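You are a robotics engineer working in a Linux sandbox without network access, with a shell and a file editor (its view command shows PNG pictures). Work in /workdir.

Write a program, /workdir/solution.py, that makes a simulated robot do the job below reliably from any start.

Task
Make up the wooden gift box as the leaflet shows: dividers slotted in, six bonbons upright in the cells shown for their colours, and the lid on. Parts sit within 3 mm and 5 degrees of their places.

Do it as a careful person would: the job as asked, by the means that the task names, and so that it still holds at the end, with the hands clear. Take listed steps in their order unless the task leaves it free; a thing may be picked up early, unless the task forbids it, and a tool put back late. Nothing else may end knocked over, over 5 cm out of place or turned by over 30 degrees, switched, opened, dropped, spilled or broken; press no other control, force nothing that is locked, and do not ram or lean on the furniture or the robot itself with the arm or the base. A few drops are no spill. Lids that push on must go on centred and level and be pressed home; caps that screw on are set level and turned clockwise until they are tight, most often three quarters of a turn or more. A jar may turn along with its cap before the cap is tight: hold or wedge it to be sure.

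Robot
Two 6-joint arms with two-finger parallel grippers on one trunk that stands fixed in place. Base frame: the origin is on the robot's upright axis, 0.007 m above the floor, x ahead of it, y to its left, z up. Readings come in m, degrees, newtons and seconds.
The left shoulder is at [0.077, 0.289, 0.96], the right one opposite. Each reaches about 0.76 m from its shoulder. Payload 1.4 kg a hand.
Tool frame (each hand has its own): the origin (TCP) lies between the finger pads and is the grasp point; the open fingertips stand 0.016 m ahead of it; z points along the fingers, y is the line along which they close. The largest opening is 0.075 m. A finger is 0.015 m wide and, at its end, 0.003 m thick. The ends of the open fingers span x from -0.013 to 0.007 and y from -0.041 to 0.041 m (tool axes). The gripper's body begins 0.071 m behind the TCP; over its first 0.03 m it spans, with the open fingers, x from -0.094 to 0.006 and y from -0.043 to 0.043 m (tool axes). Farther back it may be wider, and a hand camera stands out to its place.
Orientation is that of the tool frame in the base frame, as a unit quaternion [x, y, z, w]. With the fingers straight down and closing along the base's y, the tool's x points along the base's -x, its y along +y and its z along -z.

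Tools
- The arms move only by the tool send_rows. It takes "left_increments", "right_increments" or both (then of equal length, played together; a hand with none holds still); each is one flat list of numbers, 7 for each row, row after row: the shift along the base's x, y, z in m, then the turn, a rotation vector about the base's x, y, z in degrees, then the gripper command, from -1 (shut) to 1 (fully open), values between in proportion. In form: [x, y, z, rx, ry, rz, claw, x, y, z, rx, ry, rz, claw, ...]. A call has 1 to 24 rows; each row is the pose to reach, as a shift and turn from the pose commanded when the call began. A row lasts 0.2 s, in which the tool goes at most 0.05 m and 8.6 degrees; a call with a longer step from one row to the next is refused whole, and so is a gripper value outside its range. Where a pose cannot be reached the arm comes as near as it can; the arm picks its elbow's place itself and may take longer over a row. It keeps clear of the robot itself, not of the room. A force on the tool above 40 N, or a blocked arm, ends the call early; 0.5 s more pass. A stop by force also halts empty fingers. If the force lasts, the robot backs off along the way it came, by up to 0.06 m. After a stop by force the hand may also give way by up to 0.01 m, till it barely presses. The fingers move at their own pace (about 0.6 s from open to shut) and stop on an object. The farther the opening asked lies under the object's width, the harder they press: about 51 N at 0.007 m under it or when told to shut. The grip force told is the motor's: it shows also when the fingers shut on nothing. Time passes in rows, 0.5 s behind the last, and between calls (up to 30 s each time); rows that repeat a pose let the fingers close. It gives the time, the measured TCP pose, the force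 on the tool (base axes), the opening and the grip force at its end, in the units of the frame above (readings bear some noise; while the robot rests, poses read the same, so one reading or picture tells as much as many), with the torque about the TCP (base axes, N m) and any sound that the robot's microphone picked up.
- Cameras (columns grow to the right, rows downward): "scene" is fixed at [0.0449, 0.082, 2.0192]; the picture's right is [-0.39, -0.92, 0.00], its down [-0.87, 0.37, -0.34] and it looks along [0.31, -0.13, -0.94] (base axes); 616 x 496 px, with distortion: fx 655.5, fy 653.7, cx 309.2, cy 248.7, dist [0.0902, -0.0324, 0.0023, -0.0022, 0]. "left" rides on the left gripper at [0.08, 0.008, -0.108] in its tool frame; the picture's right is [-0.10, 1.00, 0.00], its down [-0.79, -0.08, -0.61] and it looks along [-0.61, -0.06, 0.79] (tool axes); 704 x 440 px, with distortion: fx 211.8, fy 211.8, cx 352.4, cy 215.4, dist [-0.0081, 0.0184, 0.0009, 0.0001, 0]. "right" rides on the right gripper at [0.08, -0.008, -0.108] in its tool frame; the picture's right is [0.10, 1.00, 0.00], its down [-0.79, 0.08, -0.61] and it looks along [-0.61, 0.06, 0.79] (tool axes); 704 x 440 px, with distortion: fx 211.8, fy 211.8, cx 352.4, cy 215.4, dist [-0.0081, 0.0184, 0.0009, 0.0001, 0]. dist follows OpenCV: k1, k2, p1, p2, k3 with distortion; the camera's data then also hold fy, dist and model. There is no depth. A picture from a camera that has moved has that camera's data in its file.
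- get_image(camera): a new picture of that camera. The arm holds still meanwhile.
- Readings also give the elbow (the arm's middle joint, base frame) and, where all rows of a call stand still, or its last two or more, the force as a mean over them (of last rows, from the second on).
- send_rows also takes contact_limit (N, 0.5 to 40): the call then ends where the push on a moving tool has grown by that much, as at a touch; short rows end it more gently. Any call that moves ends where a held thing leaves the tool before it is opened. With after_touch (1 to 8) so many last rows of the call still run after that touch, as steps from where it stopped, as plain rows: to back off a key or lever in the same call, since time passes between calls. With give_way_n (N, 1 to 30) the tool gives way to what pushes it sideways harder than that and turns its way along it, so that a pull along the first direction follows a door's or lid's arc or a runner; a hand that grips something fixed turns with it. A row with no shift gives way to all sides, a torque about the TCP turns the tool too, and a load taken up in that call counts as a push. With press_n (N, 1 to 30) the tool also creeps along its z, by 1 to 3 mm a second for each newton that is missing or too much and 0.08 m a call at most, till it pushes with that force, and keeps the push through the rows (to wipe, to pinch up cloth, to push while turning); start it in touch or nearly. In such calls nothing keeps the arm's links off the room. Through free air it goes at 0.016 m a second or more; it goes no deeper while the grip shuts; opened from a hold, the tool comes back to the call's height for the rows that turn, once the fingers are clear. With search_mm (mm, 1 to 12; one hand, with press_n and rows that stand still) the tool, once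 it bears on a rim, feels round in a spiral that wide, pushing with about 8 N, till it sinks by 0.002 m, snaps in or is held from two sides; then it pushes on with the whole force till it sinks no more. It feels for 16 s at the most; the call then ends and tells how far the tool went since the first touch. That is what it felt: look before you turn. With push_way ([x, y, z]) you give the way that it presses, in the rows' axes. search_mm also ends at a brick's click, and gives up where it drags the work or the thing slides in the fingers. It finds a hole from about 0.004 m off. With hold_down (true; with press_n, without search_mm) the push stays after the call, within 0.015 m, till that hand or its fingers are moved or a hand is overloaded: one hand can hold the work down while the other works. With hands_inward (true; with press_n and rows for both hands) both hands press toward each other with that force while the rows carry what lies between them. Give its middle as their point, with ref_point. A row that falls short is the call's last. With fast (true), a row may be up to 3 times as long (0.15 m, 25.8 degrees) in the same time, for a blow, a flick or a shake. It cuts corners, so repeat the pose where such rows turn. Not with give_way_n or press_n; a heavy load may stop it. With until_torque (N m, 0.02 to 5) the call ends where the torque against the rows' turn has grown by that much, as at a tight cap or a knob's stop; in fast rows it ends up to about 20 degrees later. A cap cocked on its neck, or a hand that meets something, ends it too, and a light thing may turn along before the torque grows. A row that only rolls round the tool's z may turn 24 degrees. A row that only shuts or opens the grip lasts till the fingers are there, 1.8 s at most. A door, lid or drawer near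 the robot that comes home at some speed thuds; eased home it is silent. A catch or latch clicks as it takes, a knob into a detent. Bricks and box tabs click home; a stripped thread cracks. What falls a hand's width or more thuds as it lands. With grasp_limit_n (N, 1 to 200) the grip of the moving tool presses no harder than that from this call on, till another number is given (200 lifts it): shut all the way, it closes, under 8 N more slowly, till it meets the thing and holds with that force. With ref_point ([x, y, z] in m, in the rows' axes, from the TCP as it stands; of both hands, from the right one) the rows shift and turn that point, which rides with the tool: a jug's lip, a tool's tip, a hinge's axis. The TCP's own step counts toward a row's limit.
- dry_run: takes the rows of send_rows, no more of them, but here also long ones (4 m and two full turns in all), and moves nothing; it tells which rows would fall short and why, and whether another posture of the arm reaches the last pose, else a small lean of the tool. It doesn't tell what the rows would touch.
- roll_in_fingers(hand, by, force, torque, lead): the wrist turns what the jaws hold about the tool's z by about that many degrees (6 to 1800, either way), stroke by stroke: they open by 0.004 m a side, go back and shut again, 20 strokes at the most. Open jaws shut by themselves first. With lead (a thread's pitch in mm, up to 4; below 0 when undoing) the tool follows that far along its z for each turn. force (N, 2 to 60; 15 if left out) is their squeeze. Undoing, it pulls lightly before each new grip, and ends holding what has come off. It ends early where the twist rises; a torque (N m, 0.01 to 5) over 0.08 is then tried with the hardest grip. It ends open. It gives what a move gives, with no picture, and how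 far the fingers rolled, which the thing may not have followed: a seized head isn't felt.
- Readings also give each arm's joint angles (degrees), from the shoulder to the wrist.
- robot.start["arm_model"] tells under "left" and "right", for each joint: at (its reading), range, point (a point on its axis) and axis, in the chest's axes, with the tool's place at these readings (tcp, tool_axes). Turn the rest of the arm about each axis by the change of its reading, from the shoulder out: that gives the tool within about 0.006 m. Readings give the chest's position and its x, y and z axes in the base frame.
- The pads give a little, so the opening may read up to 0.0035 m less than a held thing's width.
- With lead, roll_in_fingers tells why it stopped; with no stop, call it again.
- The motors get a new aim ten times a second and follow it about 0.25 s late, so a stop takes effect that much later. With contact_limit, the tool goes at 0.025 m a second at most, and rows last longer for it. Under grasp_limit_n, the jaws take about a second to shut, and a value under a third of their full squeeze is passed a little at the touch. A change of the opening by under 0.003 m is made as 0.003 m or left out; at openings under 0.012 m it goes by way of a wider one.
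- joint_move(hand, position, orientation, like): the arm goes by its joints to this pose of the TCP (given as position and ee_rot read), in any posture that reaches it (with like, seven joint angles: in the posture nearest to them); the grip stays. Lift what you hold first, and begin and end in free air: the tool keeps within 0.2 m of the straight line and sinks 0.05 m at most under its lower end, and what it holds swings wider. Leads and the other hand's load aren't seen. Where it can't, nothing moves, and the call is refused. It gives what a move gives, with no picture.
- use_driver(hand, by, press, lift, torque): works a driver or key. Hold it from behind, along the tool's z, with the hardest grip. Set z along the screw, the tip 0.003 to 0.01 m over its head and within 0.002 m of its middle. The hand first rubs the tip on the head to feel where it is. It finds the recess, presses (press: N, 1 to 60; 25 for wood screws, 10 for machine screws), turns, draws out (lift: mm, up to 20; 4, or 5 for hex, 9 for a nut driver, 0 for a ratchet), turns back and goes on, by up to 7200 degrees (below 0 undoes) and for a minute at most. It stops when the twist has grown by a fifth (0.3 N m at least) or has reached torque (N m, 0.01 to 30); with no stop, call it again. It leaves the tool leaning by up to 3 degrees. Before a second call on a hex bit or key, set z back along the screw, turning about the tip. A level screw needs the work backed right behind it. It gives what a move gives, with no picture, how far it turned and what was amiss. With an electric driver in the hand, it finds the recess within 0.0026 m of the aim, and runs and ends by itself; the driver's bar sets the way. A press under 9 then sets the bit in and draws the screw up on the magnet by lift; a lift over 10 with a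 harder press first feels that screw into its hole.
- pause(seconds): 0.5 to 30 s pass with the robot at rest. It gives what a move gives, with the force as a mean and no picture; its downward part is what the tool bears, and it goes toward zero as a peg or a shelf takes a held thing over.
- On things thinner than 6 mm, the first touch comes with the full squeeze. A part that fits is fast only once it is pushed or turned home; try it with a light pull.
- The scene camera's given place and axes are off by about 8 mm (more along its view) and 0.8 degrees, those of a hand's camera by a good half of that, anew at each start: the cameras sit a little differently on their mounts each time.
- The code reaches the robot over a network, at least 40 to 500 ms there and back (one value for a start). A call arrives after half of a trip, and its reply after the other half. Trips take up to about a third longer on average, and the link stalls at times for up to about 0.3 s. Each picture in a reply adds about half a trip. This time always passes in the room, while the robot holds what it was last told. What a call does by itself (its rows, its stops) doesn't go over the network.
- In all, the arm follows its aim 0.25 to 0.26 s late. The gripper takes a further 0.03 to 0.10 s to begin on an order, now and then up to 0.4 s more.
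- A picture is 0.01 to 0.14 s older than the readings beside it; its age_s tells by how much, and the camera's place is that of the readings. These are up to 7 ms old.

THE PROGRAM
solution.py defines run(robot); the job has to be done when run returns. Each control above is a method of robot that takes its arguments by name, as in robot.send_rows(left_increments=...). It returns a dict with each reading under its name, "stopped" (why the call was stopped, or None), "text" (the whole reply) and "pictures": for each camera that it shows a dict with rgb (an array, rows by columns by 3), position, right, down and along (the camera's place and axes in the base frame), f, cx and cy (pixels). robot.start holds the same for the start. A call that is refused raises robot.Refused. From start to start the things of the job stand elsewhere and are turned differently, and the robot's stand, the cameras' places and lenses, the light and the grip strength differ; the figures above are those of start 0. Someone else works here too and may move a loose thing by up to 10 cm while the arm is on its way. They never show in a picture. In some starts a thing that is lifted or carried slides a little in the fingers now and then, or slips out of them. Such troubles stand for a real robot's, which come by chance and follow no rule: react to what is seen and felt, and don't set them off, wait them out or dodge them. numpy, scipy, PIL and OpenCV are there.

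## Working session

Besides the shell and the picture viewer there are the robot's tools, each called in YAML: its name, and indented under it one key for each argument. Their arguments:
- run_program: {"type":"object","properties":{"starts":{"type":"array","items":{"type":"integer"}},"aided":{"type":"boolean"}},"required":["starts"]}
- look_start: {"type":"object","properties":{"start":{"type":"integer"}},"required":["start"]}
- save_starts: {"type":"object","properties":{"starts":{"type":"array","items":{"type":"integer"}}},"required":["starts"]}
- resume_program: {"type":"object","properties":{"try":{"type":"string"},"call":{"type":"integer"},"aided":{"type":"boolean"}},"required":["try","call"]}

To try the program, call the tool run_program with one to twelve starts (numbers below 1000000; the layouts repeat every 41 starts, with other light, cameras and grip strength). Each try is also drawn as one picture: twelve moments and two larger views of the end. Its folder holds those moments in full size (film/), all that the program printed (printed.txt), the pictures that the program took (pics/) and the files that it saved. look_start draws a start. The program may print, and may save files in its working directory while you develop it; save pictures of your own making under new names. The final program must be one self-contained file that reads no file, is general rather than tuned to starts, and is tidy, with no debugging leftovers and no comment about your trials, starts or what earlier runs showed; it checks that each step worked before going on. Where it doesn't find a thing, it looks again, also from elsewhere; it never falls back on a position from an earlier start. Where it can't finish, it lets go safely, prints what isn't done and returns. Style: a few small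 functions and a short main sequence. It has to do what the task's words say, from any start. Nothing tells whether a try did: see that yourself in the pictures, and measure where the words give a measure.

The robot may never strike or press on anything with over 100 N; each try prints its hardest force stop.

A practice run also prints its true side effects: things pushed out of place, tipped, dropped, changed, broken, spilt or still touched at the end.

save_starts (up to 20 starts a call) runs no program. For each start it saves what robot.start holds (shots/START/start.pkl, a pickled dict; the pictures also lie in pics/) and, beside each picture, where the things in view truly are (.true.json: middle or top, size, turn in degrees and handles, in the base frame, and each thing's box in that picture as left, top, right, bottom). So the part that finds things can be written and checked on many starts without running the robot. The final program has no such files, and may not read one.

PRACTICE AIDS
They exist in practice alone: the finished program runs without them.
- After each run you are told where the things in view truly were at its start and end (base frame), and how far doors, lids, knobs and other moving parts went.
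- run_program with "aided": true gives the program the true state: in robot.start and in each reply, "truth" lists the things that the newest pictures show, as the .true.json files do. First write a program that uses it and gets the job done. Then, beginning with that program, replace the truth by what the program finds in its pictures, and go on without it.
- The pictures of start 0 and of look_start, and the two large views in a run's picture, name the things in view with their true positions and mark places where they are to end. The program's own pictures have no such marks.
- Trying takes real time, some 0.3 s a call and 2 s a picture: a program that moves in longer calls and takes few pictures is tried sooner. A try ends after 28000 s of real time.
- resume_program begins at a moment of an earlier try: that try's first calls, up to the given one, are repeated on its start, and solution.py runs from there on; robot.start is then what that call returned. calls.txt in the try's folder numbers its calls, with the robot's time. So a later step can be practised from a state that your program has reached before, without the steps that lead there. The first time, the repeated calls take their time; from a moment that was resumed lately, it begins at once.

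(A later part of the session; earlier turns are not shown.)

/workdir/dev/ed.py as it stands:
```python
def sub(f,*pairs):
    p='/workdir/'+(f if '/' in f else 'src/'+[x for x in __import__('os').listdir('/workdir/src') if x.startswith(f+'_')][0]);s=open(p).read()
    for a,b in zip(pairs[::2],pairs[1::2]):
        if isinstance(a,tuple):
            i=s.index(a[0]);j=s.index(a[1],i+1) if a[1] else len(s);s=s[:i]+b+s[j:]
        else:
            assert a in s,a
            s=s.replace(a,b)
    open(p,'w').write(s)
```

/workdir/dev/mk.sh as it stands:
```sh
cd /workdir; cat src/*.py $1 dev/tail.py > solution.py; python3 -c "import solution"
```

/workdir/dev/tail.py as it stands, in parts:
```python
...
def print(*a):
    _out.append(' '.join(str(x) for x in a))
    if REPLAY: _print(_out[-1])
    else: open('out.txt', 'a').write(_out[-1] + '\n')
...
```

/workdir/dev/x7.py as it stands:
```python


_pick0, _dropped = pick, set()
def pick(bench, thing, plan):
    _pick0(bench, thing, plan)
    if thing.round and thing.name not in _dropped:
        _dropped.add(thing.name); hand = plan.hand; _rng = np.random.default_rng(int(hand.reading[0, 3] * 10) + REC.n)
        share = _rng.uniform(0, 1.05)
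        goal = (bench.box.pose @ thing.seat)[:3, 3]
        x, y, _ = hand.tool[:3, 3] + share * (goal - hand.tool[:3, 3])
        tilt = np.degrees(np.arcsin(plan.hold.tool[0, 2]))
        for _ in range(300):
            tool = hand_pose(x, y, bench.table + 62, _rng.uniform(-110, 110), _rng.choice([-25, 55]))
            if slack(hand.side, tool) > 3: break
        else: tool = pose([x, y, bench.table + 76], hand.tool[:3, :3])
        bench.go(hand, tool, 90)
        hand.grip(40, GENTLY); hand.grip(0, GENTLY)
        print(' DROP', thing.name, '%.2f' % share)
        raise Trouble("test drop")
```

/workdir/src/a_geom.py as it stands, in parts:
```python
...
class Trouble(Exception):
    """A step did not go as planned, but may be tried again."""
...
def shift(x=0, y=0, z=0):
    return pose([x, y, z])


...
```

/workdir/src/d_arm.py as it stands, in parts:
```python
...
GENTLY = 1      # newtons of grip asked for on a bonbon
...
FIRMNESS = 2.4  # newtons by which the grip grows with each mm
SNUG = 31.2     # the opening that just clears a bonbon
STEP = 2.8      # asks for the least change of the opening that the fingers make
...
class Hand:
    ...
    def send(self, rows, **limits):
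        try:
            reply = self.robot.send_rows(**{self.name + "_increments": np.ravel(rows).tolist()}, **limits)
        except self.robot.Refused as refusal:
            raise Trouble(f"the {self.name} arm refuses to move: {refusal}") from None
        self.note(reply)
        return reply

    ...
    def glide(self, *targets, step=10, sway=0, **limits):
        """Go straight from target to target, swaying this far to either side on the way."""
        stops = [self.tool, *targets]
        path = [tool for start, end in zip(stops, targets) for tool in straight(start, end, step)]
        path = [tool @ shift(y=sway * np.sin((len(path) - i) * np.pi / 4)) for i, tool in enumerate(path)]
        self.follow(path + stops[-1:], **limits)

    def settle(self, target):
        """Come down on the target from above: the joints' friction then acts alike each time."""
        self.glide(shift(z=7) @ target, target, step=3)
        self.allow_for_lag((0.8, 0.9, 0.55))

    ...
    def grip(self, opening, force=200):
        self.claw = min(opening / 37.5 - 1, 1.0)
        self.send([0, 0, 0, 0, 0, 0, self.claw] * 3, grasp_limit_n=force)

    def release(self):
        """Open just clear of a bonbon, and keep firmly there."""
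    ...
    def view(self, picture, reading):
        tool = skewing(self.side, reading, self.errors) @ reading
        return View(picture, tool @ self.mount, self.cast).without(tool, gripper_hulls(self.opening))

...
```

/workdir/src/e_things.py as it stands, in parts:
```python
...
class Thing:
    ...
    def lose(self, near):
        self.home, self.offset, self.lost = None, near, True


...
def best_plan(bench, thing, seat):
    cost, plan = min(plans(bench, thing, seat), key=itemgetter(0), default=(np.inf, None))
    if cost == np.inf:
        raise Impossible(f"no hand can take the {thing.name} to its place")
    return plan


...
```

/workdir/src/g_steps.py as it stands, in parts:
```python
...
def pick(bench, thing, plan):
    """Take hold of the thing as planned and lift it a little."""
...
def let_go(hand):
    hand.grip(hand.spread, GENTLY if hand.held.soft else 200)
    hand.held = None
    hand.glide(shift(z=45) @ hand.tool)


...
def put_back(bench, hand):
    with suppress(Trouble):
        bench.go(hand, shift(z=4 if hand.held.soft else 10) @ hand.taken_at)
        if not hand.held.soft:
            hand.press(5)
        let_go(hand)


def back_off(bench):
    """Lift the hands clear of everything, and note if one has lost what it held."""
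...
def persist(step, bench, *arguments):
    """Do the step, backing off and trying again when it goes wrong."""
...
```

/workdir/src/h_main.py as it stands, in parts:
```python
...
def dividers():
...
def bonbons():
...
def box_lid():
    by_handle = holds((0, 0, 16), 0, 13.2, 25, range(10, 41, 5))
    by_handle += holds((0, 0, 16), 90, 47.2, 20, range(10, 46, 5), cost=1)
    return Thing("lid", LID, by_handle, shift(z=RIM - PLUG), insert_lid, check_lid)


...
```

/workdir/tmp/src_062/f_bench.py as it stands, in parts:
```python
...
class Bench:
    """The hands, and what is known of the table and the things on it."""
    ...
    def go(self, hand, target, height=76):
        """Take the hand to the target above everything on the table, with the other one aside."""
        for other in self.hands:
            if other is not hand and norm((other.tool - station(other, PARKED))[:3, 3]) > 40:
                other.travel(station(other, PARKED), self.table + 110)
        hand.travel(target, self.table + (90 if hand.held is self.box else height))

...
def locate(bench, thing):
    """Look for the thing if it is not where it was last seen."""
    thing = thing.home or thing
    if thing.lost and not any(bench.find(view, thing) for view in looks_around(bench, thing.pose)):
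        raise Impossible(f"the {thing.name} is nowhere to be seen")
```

```bash
cd /workdir; cp -r src tmp/src_088; cd dev; PYTHONPATH=. python3 - <<'E'
from ed import sub
sub('d', ('    def release(self):', '    def view(self'), '''    def release(self):
        """Open just clear of a bonbon."""
        self.grip(max(self.opening + STEP, SNUG - 1))
        self.held = None

    def pinch(self, in_cell):
        """Close on a bonbon by a single step, as a second one may dent it, and anew till the grip suits."""
        openings = [self.hold.width + STEP]
        for _ in range(15):
            for opening in openings:
                self.grip(opening)
            if self.push > 4:       # fingertips that drag on something close with a jerk
                self.glide(shift(z=min(self.push + 1, 8)) @ self.tool)
            start = self.opening
            self.grip(start - STEP, GENTLY)
            if self.squeeze > FIRMLY:
                openings = [self.opening + STEP + 1]
            elif self.squeeze > (BARELY if in_cell else LOOSELY) or self.opening < self.hold.least:
                return
            elif in_cell:
                openings = [self.opening + STEP]
            else:                   # a slightly narrower start can only be had by way of a wide one
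                openings = [self.spread, start - 1.1 + self.squeeze / FIRMNESS]

    def is_gripping(self):
        for _ in range(4):          # a faint grip does not show in every reading
            if self.squeeze > BARELY:
                return self.hold.least < self.opening < self.hold.width + 1.2
            self.send([0, 0, 0, 0, 0, 0, self.claw])
        return False

''', ('GENTLY = 1 ', 'FIRMNESS'), '''GENTLY = 1      # newtons of grip asked for on a bonbon
BARELY = 0.45   # the least grip that can be told from none
LOOSELY = 2.1   # the grips between which a bonbon is carried safely
FIRMLY = 4.4
''')
sub('g', ('''        if hand.held:
            if hand.squeeze < BARELY:''', 'def persist'), '''        if hand.held and not hand.is_gripping():
            hand.held.lose(hand.tool @ hand.grasp)
            if hand.opening > 1 and hand.squeeze > BARELY:      # it hangs askew
                put_back(bench, hand)
            hand.held = None
        if not hand.held and hand.squeeze > BARELY:
            hand.grip(75)


''', '''    if hand.squeeze < BARELY or not hand.is_gripping():
        if hand.squeeze > BARELY:
            hand.grip(hand.spread, GENTLY)
''', '''    if not hand.is_gripping():
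        if hand.squeeze > BARELY:
            hand.grip(hand.spread)
''', 'hand.grip(hand.spread, GENTLY if hand.held.soft else 200)', 'hand.grip(hand.spread)', '    bench.mishaps += hand.squeeze > FIRMLY\n', '')
E
cd ..; grep -n "GENTLY\|FIRMLY\|is_gripping" src/*.py | cut -c1-140; cat > dev/x19.py <<'E'


def _round_trip(bench, part):
    if part.lost: persist(recover, bench, part)
    locate(bench, part)
    plan = best_plan(bench, part, bench.box.pose @ part.seat); hand = plan.hand
    if not hand.held: pick(bench, part, plan)
    home = part.pose; n = REC.n - 2
    try:
        above = bench.box.pose @ shift(z=60) @ part.seat @ plan.way @ inv(hand.grasp)
        bench.go(hand, above)
        for _ in range(3): hand.settle(above)
        if not hand.is_gripping(): raise Trouble('lost')
        bench.go(hand, shift(z=3) @ hand.taken_at)
    finally:
        print(' TRIP', part.name[:2], ' '.join('%.1f' % r[hand.name + '_grip_force'] for _, _, r in REC.log[n:]), 'w%.1f' % hand.opening)
    let_go(hand)
def run(robot):
    bench = Bench(robot, [*dividers(), *bonbons(), box_lid()])
    persist(survey, bench)
    for _ in range(3):
        for part in bench.bonbons:
            try: persist(_round_trip, bench, part)
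            except Impossible as e: print('Stop', part.name, e); back_off(bench)
E
sh dev/mk.sh dev/x19.py
```

```text
src/d_arm.py:5:GENTLY = 1      # newtons of grip asked for on a bonbon
src/d_arm.py:8:FIRMLY = 4.4
src/d_arm.py:201:            self.grip(start - STEP, GENTLY)
src/d_arm.py:202:            if self.squeeze > FIRMLY:
src/d_arm.py:211:    def is_gripping(self):
src/g_steps.py:18:    if not hand.is_gripping():
src/g_steps.py:105:    if not hand.is_gripping():
src/g_steps.py:535:        if hand.held and not hand.is_gripping():
```

run_program:
  starts: [334,362,294,309,234,320,277,351]
  aided: true

```text
start 334: the program ran to its end; ended at 909 s after 393 calls; force stops 0; side effects: none; picture: runs/089_start334/film.png
truly, at the start (base frame, m): wooden gift box middle [0.384, 0.113, 0.763], turned 172.0 degrees; long divider middle [0.278, 0.37, 0.764], turned -11.0 degrees; short divider middle [0.27, 0.33, 0.764], turned -11.0 degrees; short divider middle [0.263, 0.291, 0.764], turned -11.0 degrees; brown bonbon middle [0.314, -0.033, 0.76], turned 94.0 degrees; purple bonbon middle [0.372, -0.03, 0.76], turned 94.0 degrees; green bonbon middle [0.375, -0.088, 0.76], turned 94.0 degrees; orange bonbon middle [0.43, -0.026, 0.76], turned 94.0 degrees; pink bonbon middle [0.433, -0.084, 0.76], turned 94.0 degrees; white bonbon middle [0.491, -0.08, 0.76], turned 94.0 degrees; gift box lid middle [0.5, 0.367, 0.758], turned 80.0 degrees; slat rack middle [0.27, 0.33, 0.752], turned -101.0 degrees; blue bonbon middle [0.488, -0.022, 0.76], turned 94.0 degrees; bonbon dish middle [0.402, -0.057, 0.747], turned -86.0 degrees; yellow bonbon middle [0.317, -0.091, 0.76], turned 94.0 degrees; gift box leaflet middle [0.739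, 0.199, 0.876], turned -98.0 degrees
truly, at the end (base frame, m): wooden gift box middle [0.384, 0.113, 0.763], turned 172.0 degrees; long divider middle [0.278, 0.37, 0.764], turned -11.0 degrees; short divider middle [0.27, 0.33, 0.764], turned -11.0 degrees; short divider middle [0.263, 0.291, 0.764], turned -11.0 degrees; brown bonbon middle [0.311, -0.025, 0.76], turned 93.0 degrees; purple bonbon middle [0.373, -0.034, 0.76], turned 93.0 degrees; green bonbon middle [0.348, -0.07, 0.76], turned 91.0 degrees; orange bonbon middle [0.434, -0.025, 0.76], turned 94.0 degrees; pink bonbon middle [0.43, -0.087, 0.76], turned 93.0 degrees; white bonbon middle [0.491, -0.073, 0.76], turned 95.0 degrees; gift box lid middle [0.5, 0.367, 0.758], turned 80.0 degrees; bonbon dish middle [0.402, -0.057, 0.747], turned -86.0 degrees; yellow bonbon middle [0.317, -0.091, 0.76], turned 94.0 degrees; blue bonbon middle [0.488, -0.022, 0.76], turned 94.0 degrees; slat rack middle [0.27, 0.33, 0.752], turned -101.0 degrees; gift box leaflet middle [0.739, 0.199, 0.876], turned -98.0 degrees
END calls 393 pics 57 t 909.2 cpu 87

start 362: the program ran to its end; ended at 850 s after 335 calls; force stops 0; side effects: none; picture: runs/089_start362/film.png
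truly, at the start (base frame, m): wooden gift box middle [0.471, 0.181, 0.765], turned 121.0 degrees; long divider middle [0.334, 0.417, 0.766], turned 36.0 degrees; short divider middle [0.357, 0.385, 0.766], turned 36.0 degrees; short divider middle [0.38, 0.352, 0.766], turned 36.0 degrees; brown bonbon middle [0.361, 0.01, 0.761], turned 91.0 degrees; purple bonbon middle [0.419, 0.01, 0.761], turned 91.0 degrees; green bonbon middle [0.419, -0.048, 0.761], turned 91.0 degrees; orange bonbon middle [0.477, 0.011, 0.761], turned 91.0 degrees; pink bonbon middle [0.477, -0.047, 0.761], turned 91.0 degrees; white bonbon middle [0.535, -0.046, 0.761], turned 91.0 degrees; gift box lid middle [0.495, 0.461, 0.759], turned -67.0 degrees; slat rack middle [0.357, 0.385, 0.754], turned -54.0 degrees; yellow bonbon middle [0.361, -0.048, 0.761], turned 91.0 degrees; bonbon dish middle [0.448, -0.018, 0.749], turned -89.0 degrees; blue bonbon middle [0.535, 0.012, 0.761], turned 91.0 degrees; gift box leaflet middle [0.729, 0.297, 0.877], turned -88.0 degrees
truly, at the end (base frame, m): wooden gift box middle [0.471, 0.181, 0.765], turned 121.0 degrees; long divider middle [0.334, 0.417, 0.766], turned 36.0 degrees; short divider middle [0.357, 0.385, 0.766], turned 36.0 degrees; short divider middle [0.38, 0.352, 0.766], turned 36.0 degrees; brown bonbon middle [0.364, 0.007, 0.761], turned 92.0 degrees; purple bonbon middle [0.419, 0.007, 0.761], turned 90.0 degrees; green bonbon middle [0.427, -0.051, 0.761], turned 75.0 degrees; orange bonbon middle [0.482, 0.01, 0.761], turned 90.0 degrees; pink bonbon middle [0.396, -0.055, 0.761], turned 106.0 degrees; white bonbon middle [0.543, -0.037, 0.761], turned 93.0 degrees; gift box lid middle [0.495, 0.461, 0.759], turned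 -67.0 degrees; bonbon dish middle [0.448, -0.018, 0.749], turned -89.0 degrees; yellow bonbon middle [0.361, -0.048, 0.761], turned 91.0 degrees; blue bonbon middle [0.535, 0.012, 0.761], turned 91.0 degrees; slat rack middle [0.357, 0.385, 0.754], turned -54.0 degrees; gift box leaflet middle [0.729, 0.297, 0.877], turned -88.0 degrees
Trying again: the pink bonbon is not where it was
END calls 335 pics 49 t 849.9 cpu 74

start 294: the program ran to its end; ended at 959 s after 365 calls; force stops 0; side effects: none; picture: runs/089_start294/film.png
truly, at the start (base frame, m): wooden gift box middle [0.538, 0.07, 0.752], turned -147.0 degrees; long divider middle [0.348, 0.242, 0.753], turned 28.0 degrees; short divider middle [0.367, 0.206, 0.753], turned 28.0 degrees; short divider middle [0.386, 0.171, 0.753], turned 28.0 degrees; brown bonbon middle [0.328, -0.072, 0.749], turned 83.0 degrees; purple bonbon middle [0.386, -0.079, 0.749], turned 83.0 degrees; green bonbon middle [0.379, -0.136, 0.749], turned 83.0 degrees; orange bonbon middle [0.444, -0.086, 0.749], turned 83.0 degrees; pink bonbon middle [0.436, -0.144, 0.749], turned 83.0 degrees; white bonbon middle [0.494, -0.151, 0.749], turned 83.0 degrees; gift box lid middle [0.575, 0.323, 0.747], turned 81.0 degrees; yellow bonbon middle [0.321, -0.129, 0.749], turned 83.0 degrees; bonbon dish middle [0.411, -0.111, 0.736], turned -97.0 degrees; slat rack middle [0.367, 0.206, 0.741], turned -62.0 degrees; blue bonbon middle [0.501, -0.094, 0.749], turned 83.0 degrees
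truly, at the end (base frame, m): wooden gift box middle [0.538, 0.07, 0.752], turned -147.0 degrees; long divider middle [0.348, 0.242, 0.753], turned 28.0 degrees; short divider middle [0.367, 0.206, 0.753], turned 28.0 degrees; short divider middle [0.386, 0.171, 0.753], turned 28.0 degrees; brown bonbon middle [0.331, -0.07, 0.749], turned 81.0 degrees; purple bonbon middle [0.39, -0.077, 0.749], turned 85.0 degrees; green bonbon middle [0.386, -0.138, 0.749], turned 83.0 degrees; orange bonbon middle [0.448, -0.083, 0.749], turned 83.0 degrees; pink bonbon middle [0.432, -0.136, 0.749], turned 82.0 degrees; white bonbon middle [0.493, -0.135, 0.749], turned 83.0 degrees; gift box lid middle [0.575, 0.323, 0.747], turned 81.0 degrees; bonbon dish middle [0.411, -0.111, 0.736], turned -97.0 degrees; yellow bonbon middle [0.321, -0.129, 0.749], turned 83.0 degrees; blue bonbon middle [0.501, -0.094, 0.749], turned 83.0 degrees; slat rack middle [0.367, 0.206, 0.741], turned -62.0 degrees; gift box leaflet middle [0.777, 0.011, 0.865], turned -107.0 degrees
END calls 365 pics 52 t 958.6 cpu 89

start 309: the program ran to its end; ended at 948 s after 364 calls; force stops 0; side effects: none; picture: runs/089_start309/film.png
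truly, at the start (base frame, m): wooden gift box middle [0.462, -0.053, 0.751], turned 89.0 degrees; long divider middle [0.427, 0.164, 0.752], turned 0.0 degrees; short divider middle [0.428, 0.124, 0.752], turned 0.0 degrees; short divider middle [0.428, 0.084, 0.752], turned 0.0 degrees; brown bonbon middle [0.409, -0.187, 0.748], turned 86.0 degrees; purple bonbon middle [0.466, -0.191, 0.748], turned 86.0 degrees; green bonbon middle [0.463, -0.249, 0.748], turned 86.0 degrees; orange bonbon middle [0.524, -0.195, 0.748], turned 86.0 degrees; pink bonbon middle [0.521, -0.253, 0.748], turned 86.0 degrees; white bonbon middle [0.578, -0.256, 0.748], turned 86.0 degrees; gift box lid middle [0.647, 0.104, 0.745], turned -109.0 degrees; slat rack middle [0.428, 0.124, 0.74], turned -90.0 degrees; yellow bonbon middle [0.405, -0.245, 0.748], turned 86.0 degrees
truly, at the end (base frame, m): wooden gift box middle [0.462, -0.053, 0.751], turned 89.0 degrees; long divider middle [0.427, 0.164, 0.752], turned 0.0 degrees; short divider middle [0.428, 0.124, 0.752], turned 0.0 degrees; short divider middle [0.428, 0.084, 0.752], turned 0.0 degrees; brown bonbon middle [0.413, -0.196, 0.748], turned 84.0 degrees; purple bonbon middle [0.466, -0.187, 0.748], turned 87.0 degrees; green bonbon middle [0.461, -0.247, 0.748], turned 85.0 degrees; orange bonbon middle [0.524, -0.185, 0.748], turned 87.0 degrees; pink bonbon middle [0.521, -0.25, 0.748], turned 87.0 degrees; white bonbon middle [0.58, -0.263, 0.748], turned 82.0 degrees; gift box lid middle [0.647, 0.104, 0.745], turned -109.0 degrees; bonbon dish middle [0.494, -0.222, 0.735], turned -94.0 degrees; yellow bonbon middle [0.405, -0.245, 0.748], turned 86.0 degrees; blue bonbon middle [0.582, -0.199, 0.748],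 turned 86.0 degrees; slat rack middle [0.428, 0.124, 0.74], turned -90.0 degrees; gift box leaflet middle [0.833, -0.064, 0.864], turned -100.0 degrees
END calls 364 pics 56 t 948.2 cpu 99

start 234: the program ran to its end; ended at 1326 s after 519 calls; force stops 0; side effects: none; picture: runs/089_start234/film.png
truly, at the start (base frame, m): wooden gift box middle [0.46, 0.113, 0.767], turned 129.0 degrees; long divider middle [0.488, 0.343, 0.768], turned 16.0 degrees; short divider middle [0.499, 0.305, 0.768], turned 16.0 degrees; short divider middle [0.51, 0.267, 0.768], turned 16.0 degrees; brown bonbon middle [0.454, -0.083, 0.764], turned 92.0 degrees; purple bonbon middle [0.512, -0.081, 0.764], turned 92.0 degrees; green bonbon middle [0.513, -0.139, 0.764], turned 92.0 degrees; orange bonbon middle [0.569, -0.079, 0.764], turned 92.0 degrees; pink bonbon middle [0.571, -0.137, 0.764], turned 92.0 degrees; white bonbon middle [0.629, -0.135, 0.764], turned 92.0 degrees; gift box lid middle [0.639, 0.259, 0.761], turned -93.0 degrees; yellow bonbon middle [0.455, -0.141, 0.764], turned 92.0 degrees; bonbon dish middle [0.541, -0.109, 0.751], turned -88.0 degrees; blue bonbon middle [0.627, -0.077, 0.764], turned 92.0 degrees; slat rack middle [0.499, 0.305, 0.756], turned -74.0 degrees
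truly, at the end (base frame, m): wooden gift box middle [0.46, 0.113, 0.767], turned 129.0 degrees; long divider middle [0.488, 0.343, 0.768], turned 16.0 degrees; short divider middle [0.499, 0.305, 0.768], turned 16.0 degrees; short divider middle [0.51, 0.267, 0.768], turned 16.0 degrees; brown bonbon middle [0.45, -0.074, 0.764], turned 93.0 degrees; purple bonbon middle [0.42, 0.116, 0.767], turned -46.0 degrees; green bonbon middle [0.511, -0.133, 0.764], turned 93.0 degrees; orange bonbon middle [0.57, -0.065, 0.764], turned 95.0 degrees; pink bonbon middle [0.573, -0.13, 0.764], turned 93.0 degrees; white bonbon middle [0.599, -0.117, 0.764], turned 92.0 degrees; gift box lid middle [0.639, 0.259, 0.761], turned -93.0 degrees; yellow bonbon middle [0.455, -0.141, 0.764], turned 92.0 degrees; slat rack middle [0.499, 0.305, 0.756], turned -74.0 degrees; bonbon dish middle [0.541, -0.109, 0.751], turned -88.0 degrees; blue bonbon middle [0.627, -0.077, 0.764], turned 92.0 degrees
 now the measured one
Stop purple bonbon the purple bonbon is nowhere to be seen
END calls 519 pics 113 t 1325.6 cpu 100

start 320: the program ran to its end; ended at 1111 s after 386 calls; force stops 0; side effects: none; picture: runs/089_start320/film.png
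truly, at the start (base frame, m): wooden gift box middle [0.339, 0.147, 0.765], turned -178.0 degrees; long divider middle [0.285, 0.333, 0.766], turned -27.0 degrees; short divider middle [0.267, 0.297, 0.766], turned -27.0 degrees; short divider middle [0.249, 0.262, 0.766], turned -27.0 degrees; brown bonbon middle [0.285, -0.06, 0.761], turned 95.0 degrees; purple bonbon middle [0.343, -0.055, 0.761], turned 95.0 degrees; green bonbon middle [0.347, -0.113, 0.761], turned 95.0 degrees; orange bonbon middle [0.4, -0.05, 0.761], turned 95.0 degrees; pink bonbon middle [0.405, -0.108, 0.761], turned 95.0 degrees; white bonbon middle [0.463, -0.104, 0.761], turned 95.0 degrees; gift box lid middle [0.47, 0.304, 0.759], turned -96.0 degrees; slat rack middle [0.267, 0.297, 0.754], turned -117.0 degrees; yellow bonbon middle [0.29, -0.118, 0.761], turned 95.0 degrees; blue bonbon middle [0.458, -0.046, 0.761], turned 95.0 degrees; gift box leaflet middle [0.678, 0.138, 0.877], turned -94.0 degrees; bonbon dish middle [0.374, -0.082, 0.749], turned -85.0 degrees
truly, at the end (base frame, m): wooden gift box middle [0.339, 0.147, 0.765], turned -178.0 degrees; long divider middle [0.285, 0.333, 0.766], turned -27.0 degrees; short divider middle [0.267, 0.297, 0.766], turned -27.0 degrees; short divider middle [0.249, 0.262, 0.766], turned -27.0 degrees; brown bonbon middle [0.281, -0.06, 0.761], turned 95.0 degrees; purple bonbon middle [0.346, -0.055, 0.761], turned 96.0 degrees; green bonbon middle [0.351, -0.112, 0.761], turned 93.0 degrees; orange bonbon middle [0.398, -0.049, 0.761], turned 95.0 degrees; pink bonbon middle [0.406, -0.105, 0.761], turned 95.0 degrees; white bonbon middle [0.456, -0.096, 0.761], turned 97.0 degrees; gift box lid middle [0.47, 0.304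, 0.759], turned -96.0 degrees; bonbon dish middle [0.374, -0.082, 0.749], turned -85.0 degrees; yellow bonbon middle [0.29, -0.118, 0.761], turned 95.0 degrees; blue bonbon middle [0.458, -0.046, 0.761], turned 95.0 degrees; slat rack middle [0.267, 0.297, 0.754], turned -117.0 degrees; gift box leaflet middle [0.678, 0.138, 0.877], turned -94.0 degrees
END calls 386 pics 56 t 1110.8 cpu 86

start 277: the program ran to its end; ended at 920 s after 403 calls; force stops 0; side effects: none; picture: runs/089_start277/film.png
truly, at the start (base frame, m): wooden gift box middle [0.46, 0.11, 0.758], turned -169.0 degrees; long divider middle [0.344, 0.286, 0.759], turned -27.0 degrees; short divider middle [0.326, 0.251, 0.759], turned -27.0 degrees; short divider middle [0.308, 0.215, 0.759], turned -27.0 degrees; brown bonbon middle [0.334, -0.027, 0.755], turned 90.0 degrees; purple bonbon middle [0.392, -0.027, 0.755], turned 90.0 degrees; green bonbon middle [0.392, -0.085, 0.755], turned 90.0 degrees; orange bonbon middle [0.45, -0.027, 0.755], turned 90.0 degrees; pink bonbon middle [0.45, -0.085, 0.755], turned 90.0 degrees; white bonbon middle [0.508, -0.085, 0.755], turned 90.0 degrees; gift box lid middle [0.492, 0.391, 0.752], turned 97.0 degrees; slat rack middle [0.326, 0.251, 0.747], turned -117.0 degrees; yellow bonbon middle [0.334, -0.085, 0.755], turned 90.0 degrees; bonbon dish middle [0.421, -0.056, 0.742], turned -90.0 degrees; blue bonbon middle [0.508, -0.027, 0.755], turned 90.0 degrees; gift box leaflet middle [0.721, 0.174, 0.871], turned -93.0 degrees
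truly, at the end (base frame, m): wooden gift box middle [0.46, 0.11, 0.758], turned -169.0 degrees; long divider middle [0.344, 0.286, 0.759], turned -27.0 degrees; short divider middle [0.326, 0.251, 0.759], turned -27.0 degrees; short divider middle [0.308, 0.215, 0.759], turned -27.0 degrees; brown bonbon middle [0.33, -0.028, 0.755], turned 89.0 degrees; purple bonbon middle [0.389, -0.028, 0.755], turned 89.0 degrees; green bonbon middle [0.393, -0.091, 0.755], turned 90.0 degrees; orange bonbon middle [0.452, -0.026, 0.755], turned 89.0 degrees; pink bonbon middle [0.458, -0.076, 0.755], turned 90.0 degrees; white bonbon middle [0.509, -0.075, 0.755], turned 91.0 degrees; gift box lid middle [0.492, 0.391, 0.752], turned 97.0 degrees; bonbon dish middle [0.421, -0.056, 0.742], turned -90.0 degrees; yellow bonbon middle [0.334, -0.085, 0.755], turned 90.0 degrees; blue bonbon middle [0.508, -0.027, 0.755], turned 90.0 degrees; slat rack middle [0.326, 0.251, 0.747], turned -117.0 degrees; gift box leaflet middle [0.721, 0.174, 0.871], turned -93.0 degrees
END calls 403 pics 55 t 919.7 cpu 82

start 351: the program ran to its end; ended at 1053 s after 383 calls; force stops 0; side effects: none; picture: runs/089_start351/film.png
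truly, at the start (base frame, m): wooden gift box middle [0.307, 0.037, 0.752], turned 96.0 degrees; long divider middle [0.309, 0.276, 0.753], turned 4.0 degrees; short divider middle [0.312, 0.236, 0.753], turned 4.0 degrees; short divider middle [0.314, 0.197, 0.753], turned 4.0 degrees; brown bonbon middle [0.363, -0.125, 0.748], turned 97.0 degrees; purple bonbon middle [0.42, -0.118, 0.748], turned 97.0 degrees; green bonbon middle [0.427, -0.175, 0.748], turned 97.0 degrees; orange bonbon middle [0.478, -0.111, 0.748], turned 97.0 degrees; pink bonbon middle [0.485, -0.168, 0.748], turned 97.0 degrees; white bonbon middle [0.542, -0.161, 0.748], turned 97.0 degrees; gift box lid middle [0.495, 0.096, 0.746], turned -97.0 degrees; yellow bonbon middle [0.37, -0.182, 0.748], turned 97.0 degrees; bonbon dish middle [0.452, -0.143, 0.736], turned -83.0 degrees; slat rack middle [0.312, 0.236, 0.741], turned -86.0 degrees; blue bonbon middle [0.535, -0.104, 0.748], turned 97.0 degrees
truly, at the end (base frame, m): wooden gift box middle [0.307, 0.037, 0.752], turned 96.0 degrees; long divider middle [0.309, 0.276, 0.753], turned 4.0 degrees; short divider middle [0.312, 0.236, 0.753], turned 4.0 degrees; short divider middle [0.314, 0.197, 0.753], turned 4.0 degrees; brown bonbon middle [0.357, -0.124, 0.748], turned 98.0 degrees; purple bonbon middle [0.416, -0.106, 0.748], turned 100.0 degrees; green bonbon middle [0.425, -0.171, 0.748], turned 99.0 degrees; orange bonbon middle [0.475, -0.104, 0.748], turned 99.0 degrees; pink bonbon middle [0.482, -0.161, 0.748], turned 99.0 degrees; white bonbon middle [0.544, -0.155, 0.748], turned 98.0 degrees; gift box lid middle [0.495, 0.096, 0.746], turned -97.0 degrees; bonbon dish middle [0.452, -0.143, 0.736], turned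 -83.0 degrees; yellow bonbon middle [0.37, -0.182, 0.748], turned 97.0 degrees; blue bonbon middle [0.535, -0.104, 0.748], turned 97.0 degrees; slat rack middle [0.312, 0.236, 0.741], turned -86.0 degrees; price rail middle [0.58, 0.628, 0.758], turned 3.0 degrees
ht hand): the held thing left the tool; the commanded pose is now the measured one
END calls 383 pics 54 t 1052.8 cpu 90
```

```bash
cd /workdir; cat > dev/t179.py <<'E'
import glob,sys
for f in sorted(glob.glob(f'/workdir/runs/{sys.argv[1]}*/out.txt')):
    n=0; print(f[14:26])
    for l in open(f):
        if l.startswith(' TRIP'):
            F=[float(x) for x in l.split()[2:-1]]; n+=1
            if min(F)<1.2 or abs(sum(F[:2])/2-sum(F[-3:])/3)>.9: print('  ',n,l.strip())
        elif l[:1]!=' ': print('   ',l.strip()[:90])
E
python3 dev/t179.py 089
```

```text
089_start234
    Trying again: the white bonbon is not where it was
   17 TRIP wh 2.2 1.1 1.6 1.5 1.3 1.9 0.9 w28.3
   18 TRIP pu 2.6 2.8 0.1 w27.6
    Trying again: the left hand was stopped: stopped in row 15 (left hand): the held thing lef
    Stop purple bonbon the purple bonbon is nowhere to be seen
    END calls 519 pics 113 t 1325.6 cpu 100
089_start277
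    END calls 403 pics 55 t 919.7 cpu 82
089_start294
    END calls 365 pics 52 t 958.6 cpu 89
089_start309
    END calls 364 pics 56 t 948.2 cpu 99
089_start320
    END calls 386 pics 56 t 1110.8 cpu 86
089_start334
    END calls 393 pics 57 t 909.2 cpu 87
089_start351
   1 TRIP gr 3.1 2.8 9.2 w26.6
    Trying again: the right hand was stopped: stopped in row 16 (right hand): the held thing l
   2 TRIP gr 2.8 9.2 9.7 9.8 9.2 8.8 10.0 8.8 w26.6
    END calls 383 pics 54 t 1052.8 cpu 90
089_start362
    Trying again: the pink bonbon is not where it was
   7 TRIP gr 4.3 3.9 3.9 3.7 3.3 3.1 3.1 w27.6
    END calls 335 pics 49 t 849.9 cpu 74
```

```bash
cd /workdir; sed -i 's/hand.grip(40, GENTLY); hand.grip(0, GENTLY)/hand.grip(40, GENTLY); hand.grip(28.4, GENTLY)/' dev/x7.py; sh dev/mk.sh dev/x7.py
```

```text
(no output)
```

run_program:
  starts: [359,362,246,254]
  aided: true

```text
start 359: the program ran to its end; ended at 2176 s after 1066 calls; force stops 0; side effects: none; picture: runs/090_start359/film.png
truly, at the start (base frame, m): wooden gift box middle [0.46, 0.11, 0.757], turned -169.0 degrees; long divider middle [0.344, 0.286, 0.758], turned -27.0 degrees; short divider middle [0.326, 0.251, 0.758], turned -27.0 degrees; short divider middle [0.308, 0.215, 0.758], turned -27.0 degrees; brown bonbon middle [0.334, -0.027, 0.754], turned 90.0 degrees; purple bonbon middle [0.392, -0.027, 0.754], turned 90.0 degrees; green bonbon middle [0.392, -0.085, 0.754], turned 90.0 degrees; orange bonbon middle [0.45, -0.027, 0.754], turned 90.0 degrees; pink bonbon middle [0.45, -0.085, 0.754], turned 90.0 degrees; white bonbon middle [0.508, -0.085, 0.754], turned 90.0 degrees; gift box lid middle [0.492, 0.391, 0.752], turned 97.0 degrees;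 slat rack middle [0.326, 0.251, 0.746], turned -117.0 degrees; bonbon dish middle [0.421, -0.056, 0.741], turned -90.0 degrees; yellow bonbon middle [0.334, -0.085, 0.754], turned 90.0 degrees; blue bonbon middle [0.508, -0.027, 0.754], turned 90.0 degrees; gift box leaflet middle [0.721, 0.174, 0.87], turned -93.0 degrees
truly, at the end (base frame, m): wooden gift box middle [0.438, 0.131, 0.757], turned -171.0 degrees; gift box lid middle [0.439, 0.132, 0.785], turned 9.0 degrees; slat rack middle [0.325, 0.25, 0.746], turned -117.0 degrees; yellow bonbon middle [0.334, -0.085, 0.754], turned 90.0 degrees; bonbon dish middle [0.421, -0.056, 0.741], turned -90.0 degrees; price rail middle [0.574, 0.716, 0.763], turned 3.0 degrees
ink bonbon 1.3, orange bonbon 1.4, white bonbon 1.3, purple bonbon 1.5, lid 0.4
END calls 1066 pics 272 t 2175.5 cpu 171

start 362: the program ran to its end; ended at 1325 s after 627 calls; force stops 0; side effects: none; picture: runs/090_start362/film.png
truly, at the start (base frame, m): wooden gift box middle [0.471, 0.181, 0.765], turned 121.0 degrees; long divider middle [0.334, 0.417, 0.766], turned 36.0 degrees; short divider middle [0.357, 0.385, 0.766], turned 36.0 degrees; short divider middle [0.38, 0.352, 0.766], turned 36.0 degrees; brown bonbon middle [0.361, 0.01, 0.761], turned 91.0 degrees; purple bonbon middle [0.419, 0.01, 0.761], turned 91.0 degrees; green bonbon middle [0.419, -0.048, 0.761], turned 91.0 degrees; orange bonbon middle [0.477, 0.011, 0.761], turned 91.0 degrees; pink bonbon middle [0.477, -0.047, 0.761], turned 91.0 degrees; white bonbon middle [0.535, -0.046, 0.761], turned 91.0 degrees; gift box lid middle [0.495, 0.461, 0.759], turned -67.0 degrees; slat rack middle [0.357, 0.385, 0.754], turned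 -54.0 degrees; yellow bonbon middle [0.361, -0.048, 0.761], turned 91.0 degrees; bonbon dish middle [0.448, -0.018, 0.749], turned -89.0 degrees; blue bonbon middle [0.535, 0.012, 0.761], turned 91.0 degrees; gift box leaflet middle [0.729, 0.297, 0.877], turned -88.0 degrees
truly, at the end (base frame, m): wooden gift box middle [0.46, 0.186, 0.765], turned 123.0 degrees; long divider middle [0.461, 0.186, 0.759], turned -57.0 degrees; short divider middle [0.473, 0.167, 0.759], turned 42.0 degrees; short divider middle [0.449, 0.205, 0.759], turned 33.0 degrees; brown bonbon middle [0.446, 0.167, 0.764], turned 122.0 degrees; purple bonbon middle [0.419, 0.01, 0.761], turned 91.0 degrees; green bonbon middle [0.415, 0.209, 0.762], turned 116.0 degrees; orange bonbon middle [0.477, 0.011, 0.761], turned 91.0 degrees; pink bonbon middle [0.477, -0.047, 0.761], turned 91.0 degrees; white bonbon middle [0.535, -0.046, 0.761], turned 91.0 degrees; gift box lid middle [0.495, 0.461, 0.759], turned -67.0 degrees; slat rack middle [0.357, 0.385, 0.754], turned -54.0 degrees; yellow bonbon middle [0.361, -0.048, 0.761], turned 91.0 degrees; gift box leaflet middle [0.729, 0.297, 0.877], turned -88.0 degrees
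place: brown bonbon, pink bonbon, orange bonbon, white bonbon, purple bonbon, lid
END calls 627 pics 160 t 1324.7 cpu 96

start 246: the program ran to its end; ended at 2200 s after 865 calls; force stops 0; side effects: none; picture: runs/090_start246/film.png
truly, at the start (base frame, m): wooden gift box middle [0.464, -0.067, 0.764], turned 153.0 degrees; long divider middle [0.394, 0.139, 0.765], turned -24.0 degrees; short divider middle [0.378, 0.102, 0.765], turned -24.0 degrees; short divider middle [0.361, 0.066, 0.765], turned -24.0 degrees; brown bonbon middle [0.396, -0.198, 0.76], turned 80.0 degrees; purple bonbon middle [0.454, -0.208, 0.76], turned 80.0 degrees; green bonbon middle [0.444, -0.265, 0.76], turned 80.0 degrees; orange bonbon middle [0.511, -0.218, 0.76], turned 80.0 degrees; pink bonbon middle [0.501, -0.275, 0.76], turned 80.0 degrees; white bonbon middle [0.558, -0.285, 0.76], turned 80.0 degrees; gift box lid middle [0.656, 0.077, 0.758], turned -96.0 degrees; yellow bonbon middle [0.387, -0.256, 0.76], turned 80.0 degrees; slat rack middle [0.378, 0.102, 0.753], turned -114.0 degrees; bonbon dish middle [0.477, -0.242, 0.748], turned -100.0 degrees
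truly, at the end (base frame, m): wooden gift box middle [0.397, -0.077, 0.764], turned 164.0 degrees; long divider middle [0.397, -0.078, 0.758], turned -16.0 degrees; short divider middle [0.418, -0.084, 0.758], turned -106.0 degrees; short divider middle [0.376, -0.071, 0.758], turned 74.0 degrees; brown bonbon middle [0.391, -0.099, 0.761], turned 133.0 degrees; purple bonbon middle [0.455, -0.209, 0.76], turned 81.0 degrees; green bonbon middle [0.349, -0.087, 0.761], turned -32.0 degrees; orange bonbon middle [0.475, -0.121, 0.757], turned -134.0 degrees; pink bonbon middle [0.433, -0.111, 0.761], turned -110.0 degrees; white bonbon middle [0.558, -0.285, 0.76], turned 80.0 degrees; gift box lid middle [0.656, 0.077, 0.758], turned -96.0 degrees; yellow bonbon middle [0.387, -0.256, 0.76], turned 80.0 degrees; bonbon dish middle [0.477, -0.242, 0.748], turned -100.0 degrees; blue bonbon middle [0.568, -0.228, 0.76], turned 80.0 degrees; slat rack middle [0.378, 0.102, 0.753], turned -114.0 degrees
t wrong too often. Not in place: orange bonbon, white bonbon, purple bonbon, lid
END calls 865 pics 238 t 2200.1 cpu 198

start 254: the program ran to its end; ended at 1840 s after 824 calls; force stops 0; side effects: none; picture: runs/090_start254/film.png
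truly, at the start (base frame, m): wooden gift box middle [0.486, 0.084, 0.757], turned 103.0 degrees; long divider middle [0.417, 0.318, 0.758], turned 9.0 degrees; short divider middle [0.423, 0.279, 0.758], turned 9.0 degrees; short divider middle [0.43, 0.239, 0.758], turned 9.0 degrees; brown bonbon middle [0.474, -0.076, 0.753], turned 80.0 degrees; purple bonbon middle [0.532, -0.087, 0.753], turned 80.0 degrees; green bonbon middle [0.521, -0.144, 0.753], turned 80.0 degrees; orange bonbon middle [0.589, -0.097, 0.753], turned 80.0 degrees; pink bonbon middle [0.578, -0.154, 0.753], turned 80.0 degrees; white bonbon middle [0.635, -0.164, 0.753], turned 80.0 degrees; gift box lid middle [0.562, 0.304, 0.751], turned -93.0 degrees; slat rack middle [0.423, 0.279, 0.746], turned -81.0 degrees; yellow bonbon middle [0.464, -0.133, 0.753], turned 80.0 degrees
truly, at the end (base frame, m): wooden gift box middle [0.386, 0.104, 0.757], turned 92.0 degrees; gift box lid middle [0.386, 0.105, 0.785], turned -88.0 degrees; slat rack middle [0.423, 0.279, 0.746], turned -81.0 degrees; yellow bonbon middle [0.464, -0.133, 0.753], turned 80.0 degrees; bonbon dish middle [0.555, -0.12, 0.741], turned -100.0 degrees
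pink bonbon 2.1, orange bonbon 1.4, white bonbon 0.3, purple bonbon 0.2, lid 0.2
END calls 824 pics 216 t 1840.0 cpu 143
```

```bash
cd /workdir; for f in runs/090_*/out.txt; do echo == $f; grep -E "PINCH|DROP|^Trying|^Stop" $f | grep -v "test drop" | cut -c1-190 | awk '!/PINCH/ || NF>9 || /PINCHc/'; done
```

```text
== runs/090_start246/out.txt
Trying again: the short divider has slid in the fingers
 DROP green bonbon 0.18
 DROP brown bonbon 0.99
 PINCHc #245 33.8/0.1 33.8/0.1 29.8/0.0 32.8/0.0 29.8/0.0 32.8/0.0 29.8/0.5
Trying again: the tipped bonbon is not in the hand
 PINCHc #308 33.8/0.1 29.8/0.1 33.0/0.0 29.0/0.1 31.9/0.0 27.9/0.1 30.9/0.1 26.9/0.3 29.8/0.1 26.0/0.4 29.0/0.0 25.2/0.9
Trying again: the tipped bonbon is not in the hand
 PINCHc #383 34.4/0.0 31.3/4.0
Trying again: the tipped bonbon is not where it was
 PINCH #407 34.0/0.0 30.0/0.1 47.0/0.0 33.0/0.0 29.0/0.1 47.0/0.1 31.9/0.2 27.9/0.0 47.0/0.0 31.1/0.1 27.1/0.1 47.0/0.1 30.0/0.0 26.0/0.1 47.0/0.2 29.0/0.2 25.2/0.3 47.0/0.0 28.1/0.0 24.4/1.
 DROP pink bonbon 0.77
Trying again: the fingers have missed the tipped bonbon
 DROP orange bonbon 0.21
Trying again: the tipped bonbon is not where it was
Trying again: the tipped bonbon is not where it was
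Trying again: the tipped bonbon is not where it was
Trying again: the tipped bonbon is not where it was
Trying again: the tipped bonbon is not where it was
Trying again: the tipped bonbon is not where it was
Trying again: the tipped bonbon is not where it was
Trying again: the tipped bonbon is not where it was
Stopping, as a step went wrong too often. Not in place: orange bonbon, white bonbon, purple bonbon, lid
== runs/090_start254/out.txt
Trying again: the green bonbon is not where it was
 DROP green bonbon 0.79
 PINCHc #166 32.0/0.0 29.3/0.6
 PINCH #185 30.7/0.0 28.0/1.6 44.0/0.1 30.0/0.1 27.0/5.0 31.0/0.0 28.3/1.4 44.2/0.0 30.2/0.1 27.8/2.7
 DROP brown bonbon 0.57
 DROP pink bonbon 0.97
 PINCHc #406 31.0/0.0 28.5/3.0
 DROP orange bonbon 0.43
 PINCH #500 34.0/0.0 30.0/0.1 47.0/0.0 33.0/0.2 29.0/0.1 47.0/0.1 32.0/0.1 29.0/0.0 47.0/0.0 31.0/0.0 27.0/0.2 47.0/0.0 30.0/0.1 27.2/0.9 47.3/0.0 29.3/0.1 26.7/2.8
Trying again: the left hand was stopped: stopped in row 3 (left hand): the held thing left the tool; the commanded pose is now the measured one
 PINCH #533 34.3/0.1 30.2/0.0 47.3/0.0 33.3/0.0 29.3/0.1 47.3/0.0 32.3/0.0 28.3/0.2 47.3/0.0 31.2/0.1 27.2/0.1 47.3/0.0 30.2/0.1 26.5/1.3 47.5/0.1 29.5/0.1 25.5/0.2 47.5/0.0 28.5/0.0 25.0/2.
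 DROP white bonbon 0.10
 DROP purple bonbon 0.05
== runs/090_start359/out.txt
 PINCH #113 30.9/0.1 28.2/1.9 44.4/0.0 30.3/0.0 27.3/5.2 31.2/0.1 28.5/1.4 44.4/0.0 30.6/0.0 27.9/2.9
 DROP green bonbon 0.27
 PINCH #152 33.9/0.1 30.9/4.7 34.8/0.0 32.1/1.5 47.1/0.1 34.2/0.1 30.9/4.8 34.8/0.0 32.1/1.7 47.1/0.1 34.2/0.1 30.9/4.3
 DROP brown bonbon 0.06
 PINCH #269 33.6/0.0 29.7/0.1 46.8/0.0 32.7/0.1 29.7/0.1 46.8/0.0 31.8/0.1 28.8/0.0 46.8/0.1 30.6/0.1 27.6/0.1 46.8/0.0 29.7/0.2 25.8/0.0 46.8/0.0 28.8/0.0 25.8/0.0 46.8/0.1 27.6/0.1 24.9/0.
 PINCH #366 31.8/0.1 28.2/1.8 44.1/0.0 31.2/0.0 28.2/2.0 44.4/0.0 31.2/0.1 27.9/3.4
 DROP pink bonbon 0.78
 PINCHc #404 33.6/0.1 33.9/0.0 30.0/0.0 33.0/0.0 28.8/0.4 31.8/0.1 28.2/1.1
 DROP orange bonbon 0.99
 PINCHc #551 31.2/0.0 28.5/2.1
 DROP white bonbon 0.51
Trying again: the hand does not come into line with the tipped bonbon
Trying again: the hand does not come into line with the tipped bonbon
 PINCH #650 34.2/0.0 30.3/0.0 47.1/0.1 33.3/0.0 29.1/0.1 47.1/0.0 32.1/0.0 28.2/0.1 47.1/0.0 31.2/0.1 27.3/0.1 47.1/0.1 30.3/0.0 26.1/0.1 47.1/0.0 29.1/0.1 25.2/0.0 47.1/0.1 28.2/0.0 24.3/0.
Trying again: the fingers have missed the tipped bonbon
Trying again: the hand does not come into line with the tipped bonbon
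 PINCH #708 33.3/0.0 30.3/5.3 34.5/0.1 31.8/2.0 46.8/0.1 34.8/0.0 31.8/1.5 46.8/0.1 33.9/0.2 30.6/4.5 34.8/0.0 31.8/1.2 46.8/0.1 33.9/0.0 31.2/2.0 47.4/0.0 33.3/0.1 30.3/5.9 34.2/0.0 31.5/1.
 PINCH #864 30.9/0.1 28.2/2.1 44.4/0.1 30.3/0.0 27.3/5.2 31.2/0.1 28.5/1.8 44.4/0.0 30.6/0.0 27.3/4.6 31.2/0.2 28.5/1.5 44.7/0.1 30.6/0.0 27.3/5.1 31.5/0.1 27.9/3.3
 DROP purple bonbon 0.20
 PINCH #902 33.9/0.0 30.0/0.0 46.8/0.1 33.0/0.1 28.8/0.1 46.8/0.1 31.8/0.0 27.9/0.1 46.8/0.1 30.9/0.1 27.9/0.1 46.8/0.1 30.0/0.0 25.8/0.2 46.8/0.0 28.8/0.1 24.9/0.5 47.1/0.0 27.9/0.0 24.9/0.
Trying again: the lid is not where it was
Trying again: the left hand was stopped: stopped in row 7 (left hand): the held thing left the tool; the commanded pose is now the measured one
== runs/090_start362/out.txt
 DROP green bonbon 0.49
 DROP brown bonbon 1.04
 PINCHc #240 32.5/0.1 32.5/0.0 29.7/0.1 32.5/0.0 28.7/0.1 31.5/0.1 27.6/1.2
Trying again: the tipped bonbon is not in the hand
 PINCHc #299 32.5/0.1 29.7/0.1 31.8/0.1 29.0/2.8
Trying again: the left hand was stopped: stopped in row 5 (left hand): the held thing left the tool; the commanded pose is now the measured one
 PINCHc #323 32.2/0.2 29.4/0.7
Trying again: the tipped bonbon is not in the hand
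 PINCHc #377 32.5/0.0 29.7/0.6
Trying again: the tipped bonbon is not in the hand
 PINCHc #431 31.8/0.1 28.0/0.0 30.8/0.0 26.9/0.0 30.1/0.1 26.9/0.1 30.1/0.1 26.9/0.1 30.1/0.0 25.9/0.7
Trying again: the tipped bonbon is not in the hand
 PINCHc #493 32.5/0.1 29.7/0.0 31.8/0.1 29.0/0.1 31.8/0.1 28.7/0.1 31.8/0.1 28.7/0.1 31.8/0.1 28.7/0.1 31.8/0.0 28.7/0.0 31.5/0.0 28.7/0.1 31.5/0.1 28.7/0.0 31.5/0.0 28.7/0.1 31.5/0.0 28.7/0
Trying again: the fingers have missed the tipped bonbon
 PINCHc #542 32.2/0.0 29.4/0.1 31.8/0.2 28.7/0.1 31.5/0.2 28.3/0.0 31.5/0.1 28.3/0.0 31.5/0.1 28.3/0.1 31.5/0.1 28.3/0.0 31.5/0.0 28.3/0.1 31.1/0.2 28.3/0.0 31.1/0.0 28.3/0.0 31.1/0.1 28.3/0
Trying again: the fingers have missed the tipped bonbon
 PINCHc #589 32.5/0.1 29.7/0.1 32.2/0.0 29.0/0.1 31.8/0.2 29.0/0.0 31.8/0.1 29.0/0.0 31.8/0.0 29.0/0.0 31.8/0.1 28.7/0.1 31.8/0.0 28.7/0.1 31.8/0.0 28.7/0.0 31.8/0.1 28.7/0.0 31.8/0.0 28.7/0
Trying again: the fingers have missed the tipped bonbon
Stopping, as a step went wrong too often. Not in place: brown bonbon, pink bonbon, orange bonbon, white bonbon, purple bonbon, lid
```

```bash
cd /workdir; sed -n '/DROP orange/,$p' runs/090_start246/out.txt | cut -c1-150 | head -24
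```

```text
 DROP orange bonbon 0.21
Trying again: test drop
 BACK #791
 SEEK #799 or [ 485 -185] ('ti', [480, -126, -138], '') 1.07 t146 ('T', [475, -121, 757], 146)
 CARRY tipped bonbon [ 480 -126 -138] [ 329 -166 -105]
 PICK #799 tipped bonbon right at [ 480.5 -126.2  750.9] tilt -12 yaw -18 to yaw -78 roll 8
Trying again: the tipped bonbon is not where it was
 BACK #803
 SEEK #807 or [ 480 -126] ('ti', [484, -118, 53], '') 1.15 t146 ('T', [475, -121, 757], 146)
 CARRY tipped bonbon [ 484 -118   53] [472  79  59]
 PICK #807 tipped bonbon right at [ 484.7 -118.9  749.5] tilt 17 yaw -6 to yaw 102 roll 8
Trying again: the tipped bonbon is not where it was
 BACK #811
 SEEK #815 or [ 484 -118] ('ti', [484, -121, 66], '') 1.15 t180 ('T', [475, -121, 757], 146)
 CARRY tipped bonbon [ 484 -121   66] [432  39  59]
 PICK #815 tipped bonbon right at [ 484.2 -122.   752.1] tilt -0 yaw -24 to yaw 72 roll 0
Trying again: the tipped bonbon is not where it was
 BACK #819
 SEEK #823 or [ 484 -121] ('ti', [484, -122, -126], '') 1.18 t180 ('T', [475, -121, 757], 146)
 CARRY tipped bonbon [ 484 -122 -126] [ 329 -166 -105]
 PICK #823 tipped bonbon right at [ 484.5 -122.6  753.6] tilt -5 yaw -6 to yaw -78 roll 0
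Trying again: the tipped bonbon is not where it was
 BACK #827
 SEEK #831 or [ 484 -122] ('ti', [484, -123, -28], '') 1.16 t180 ('T', [475, -121, 757], 146)
```

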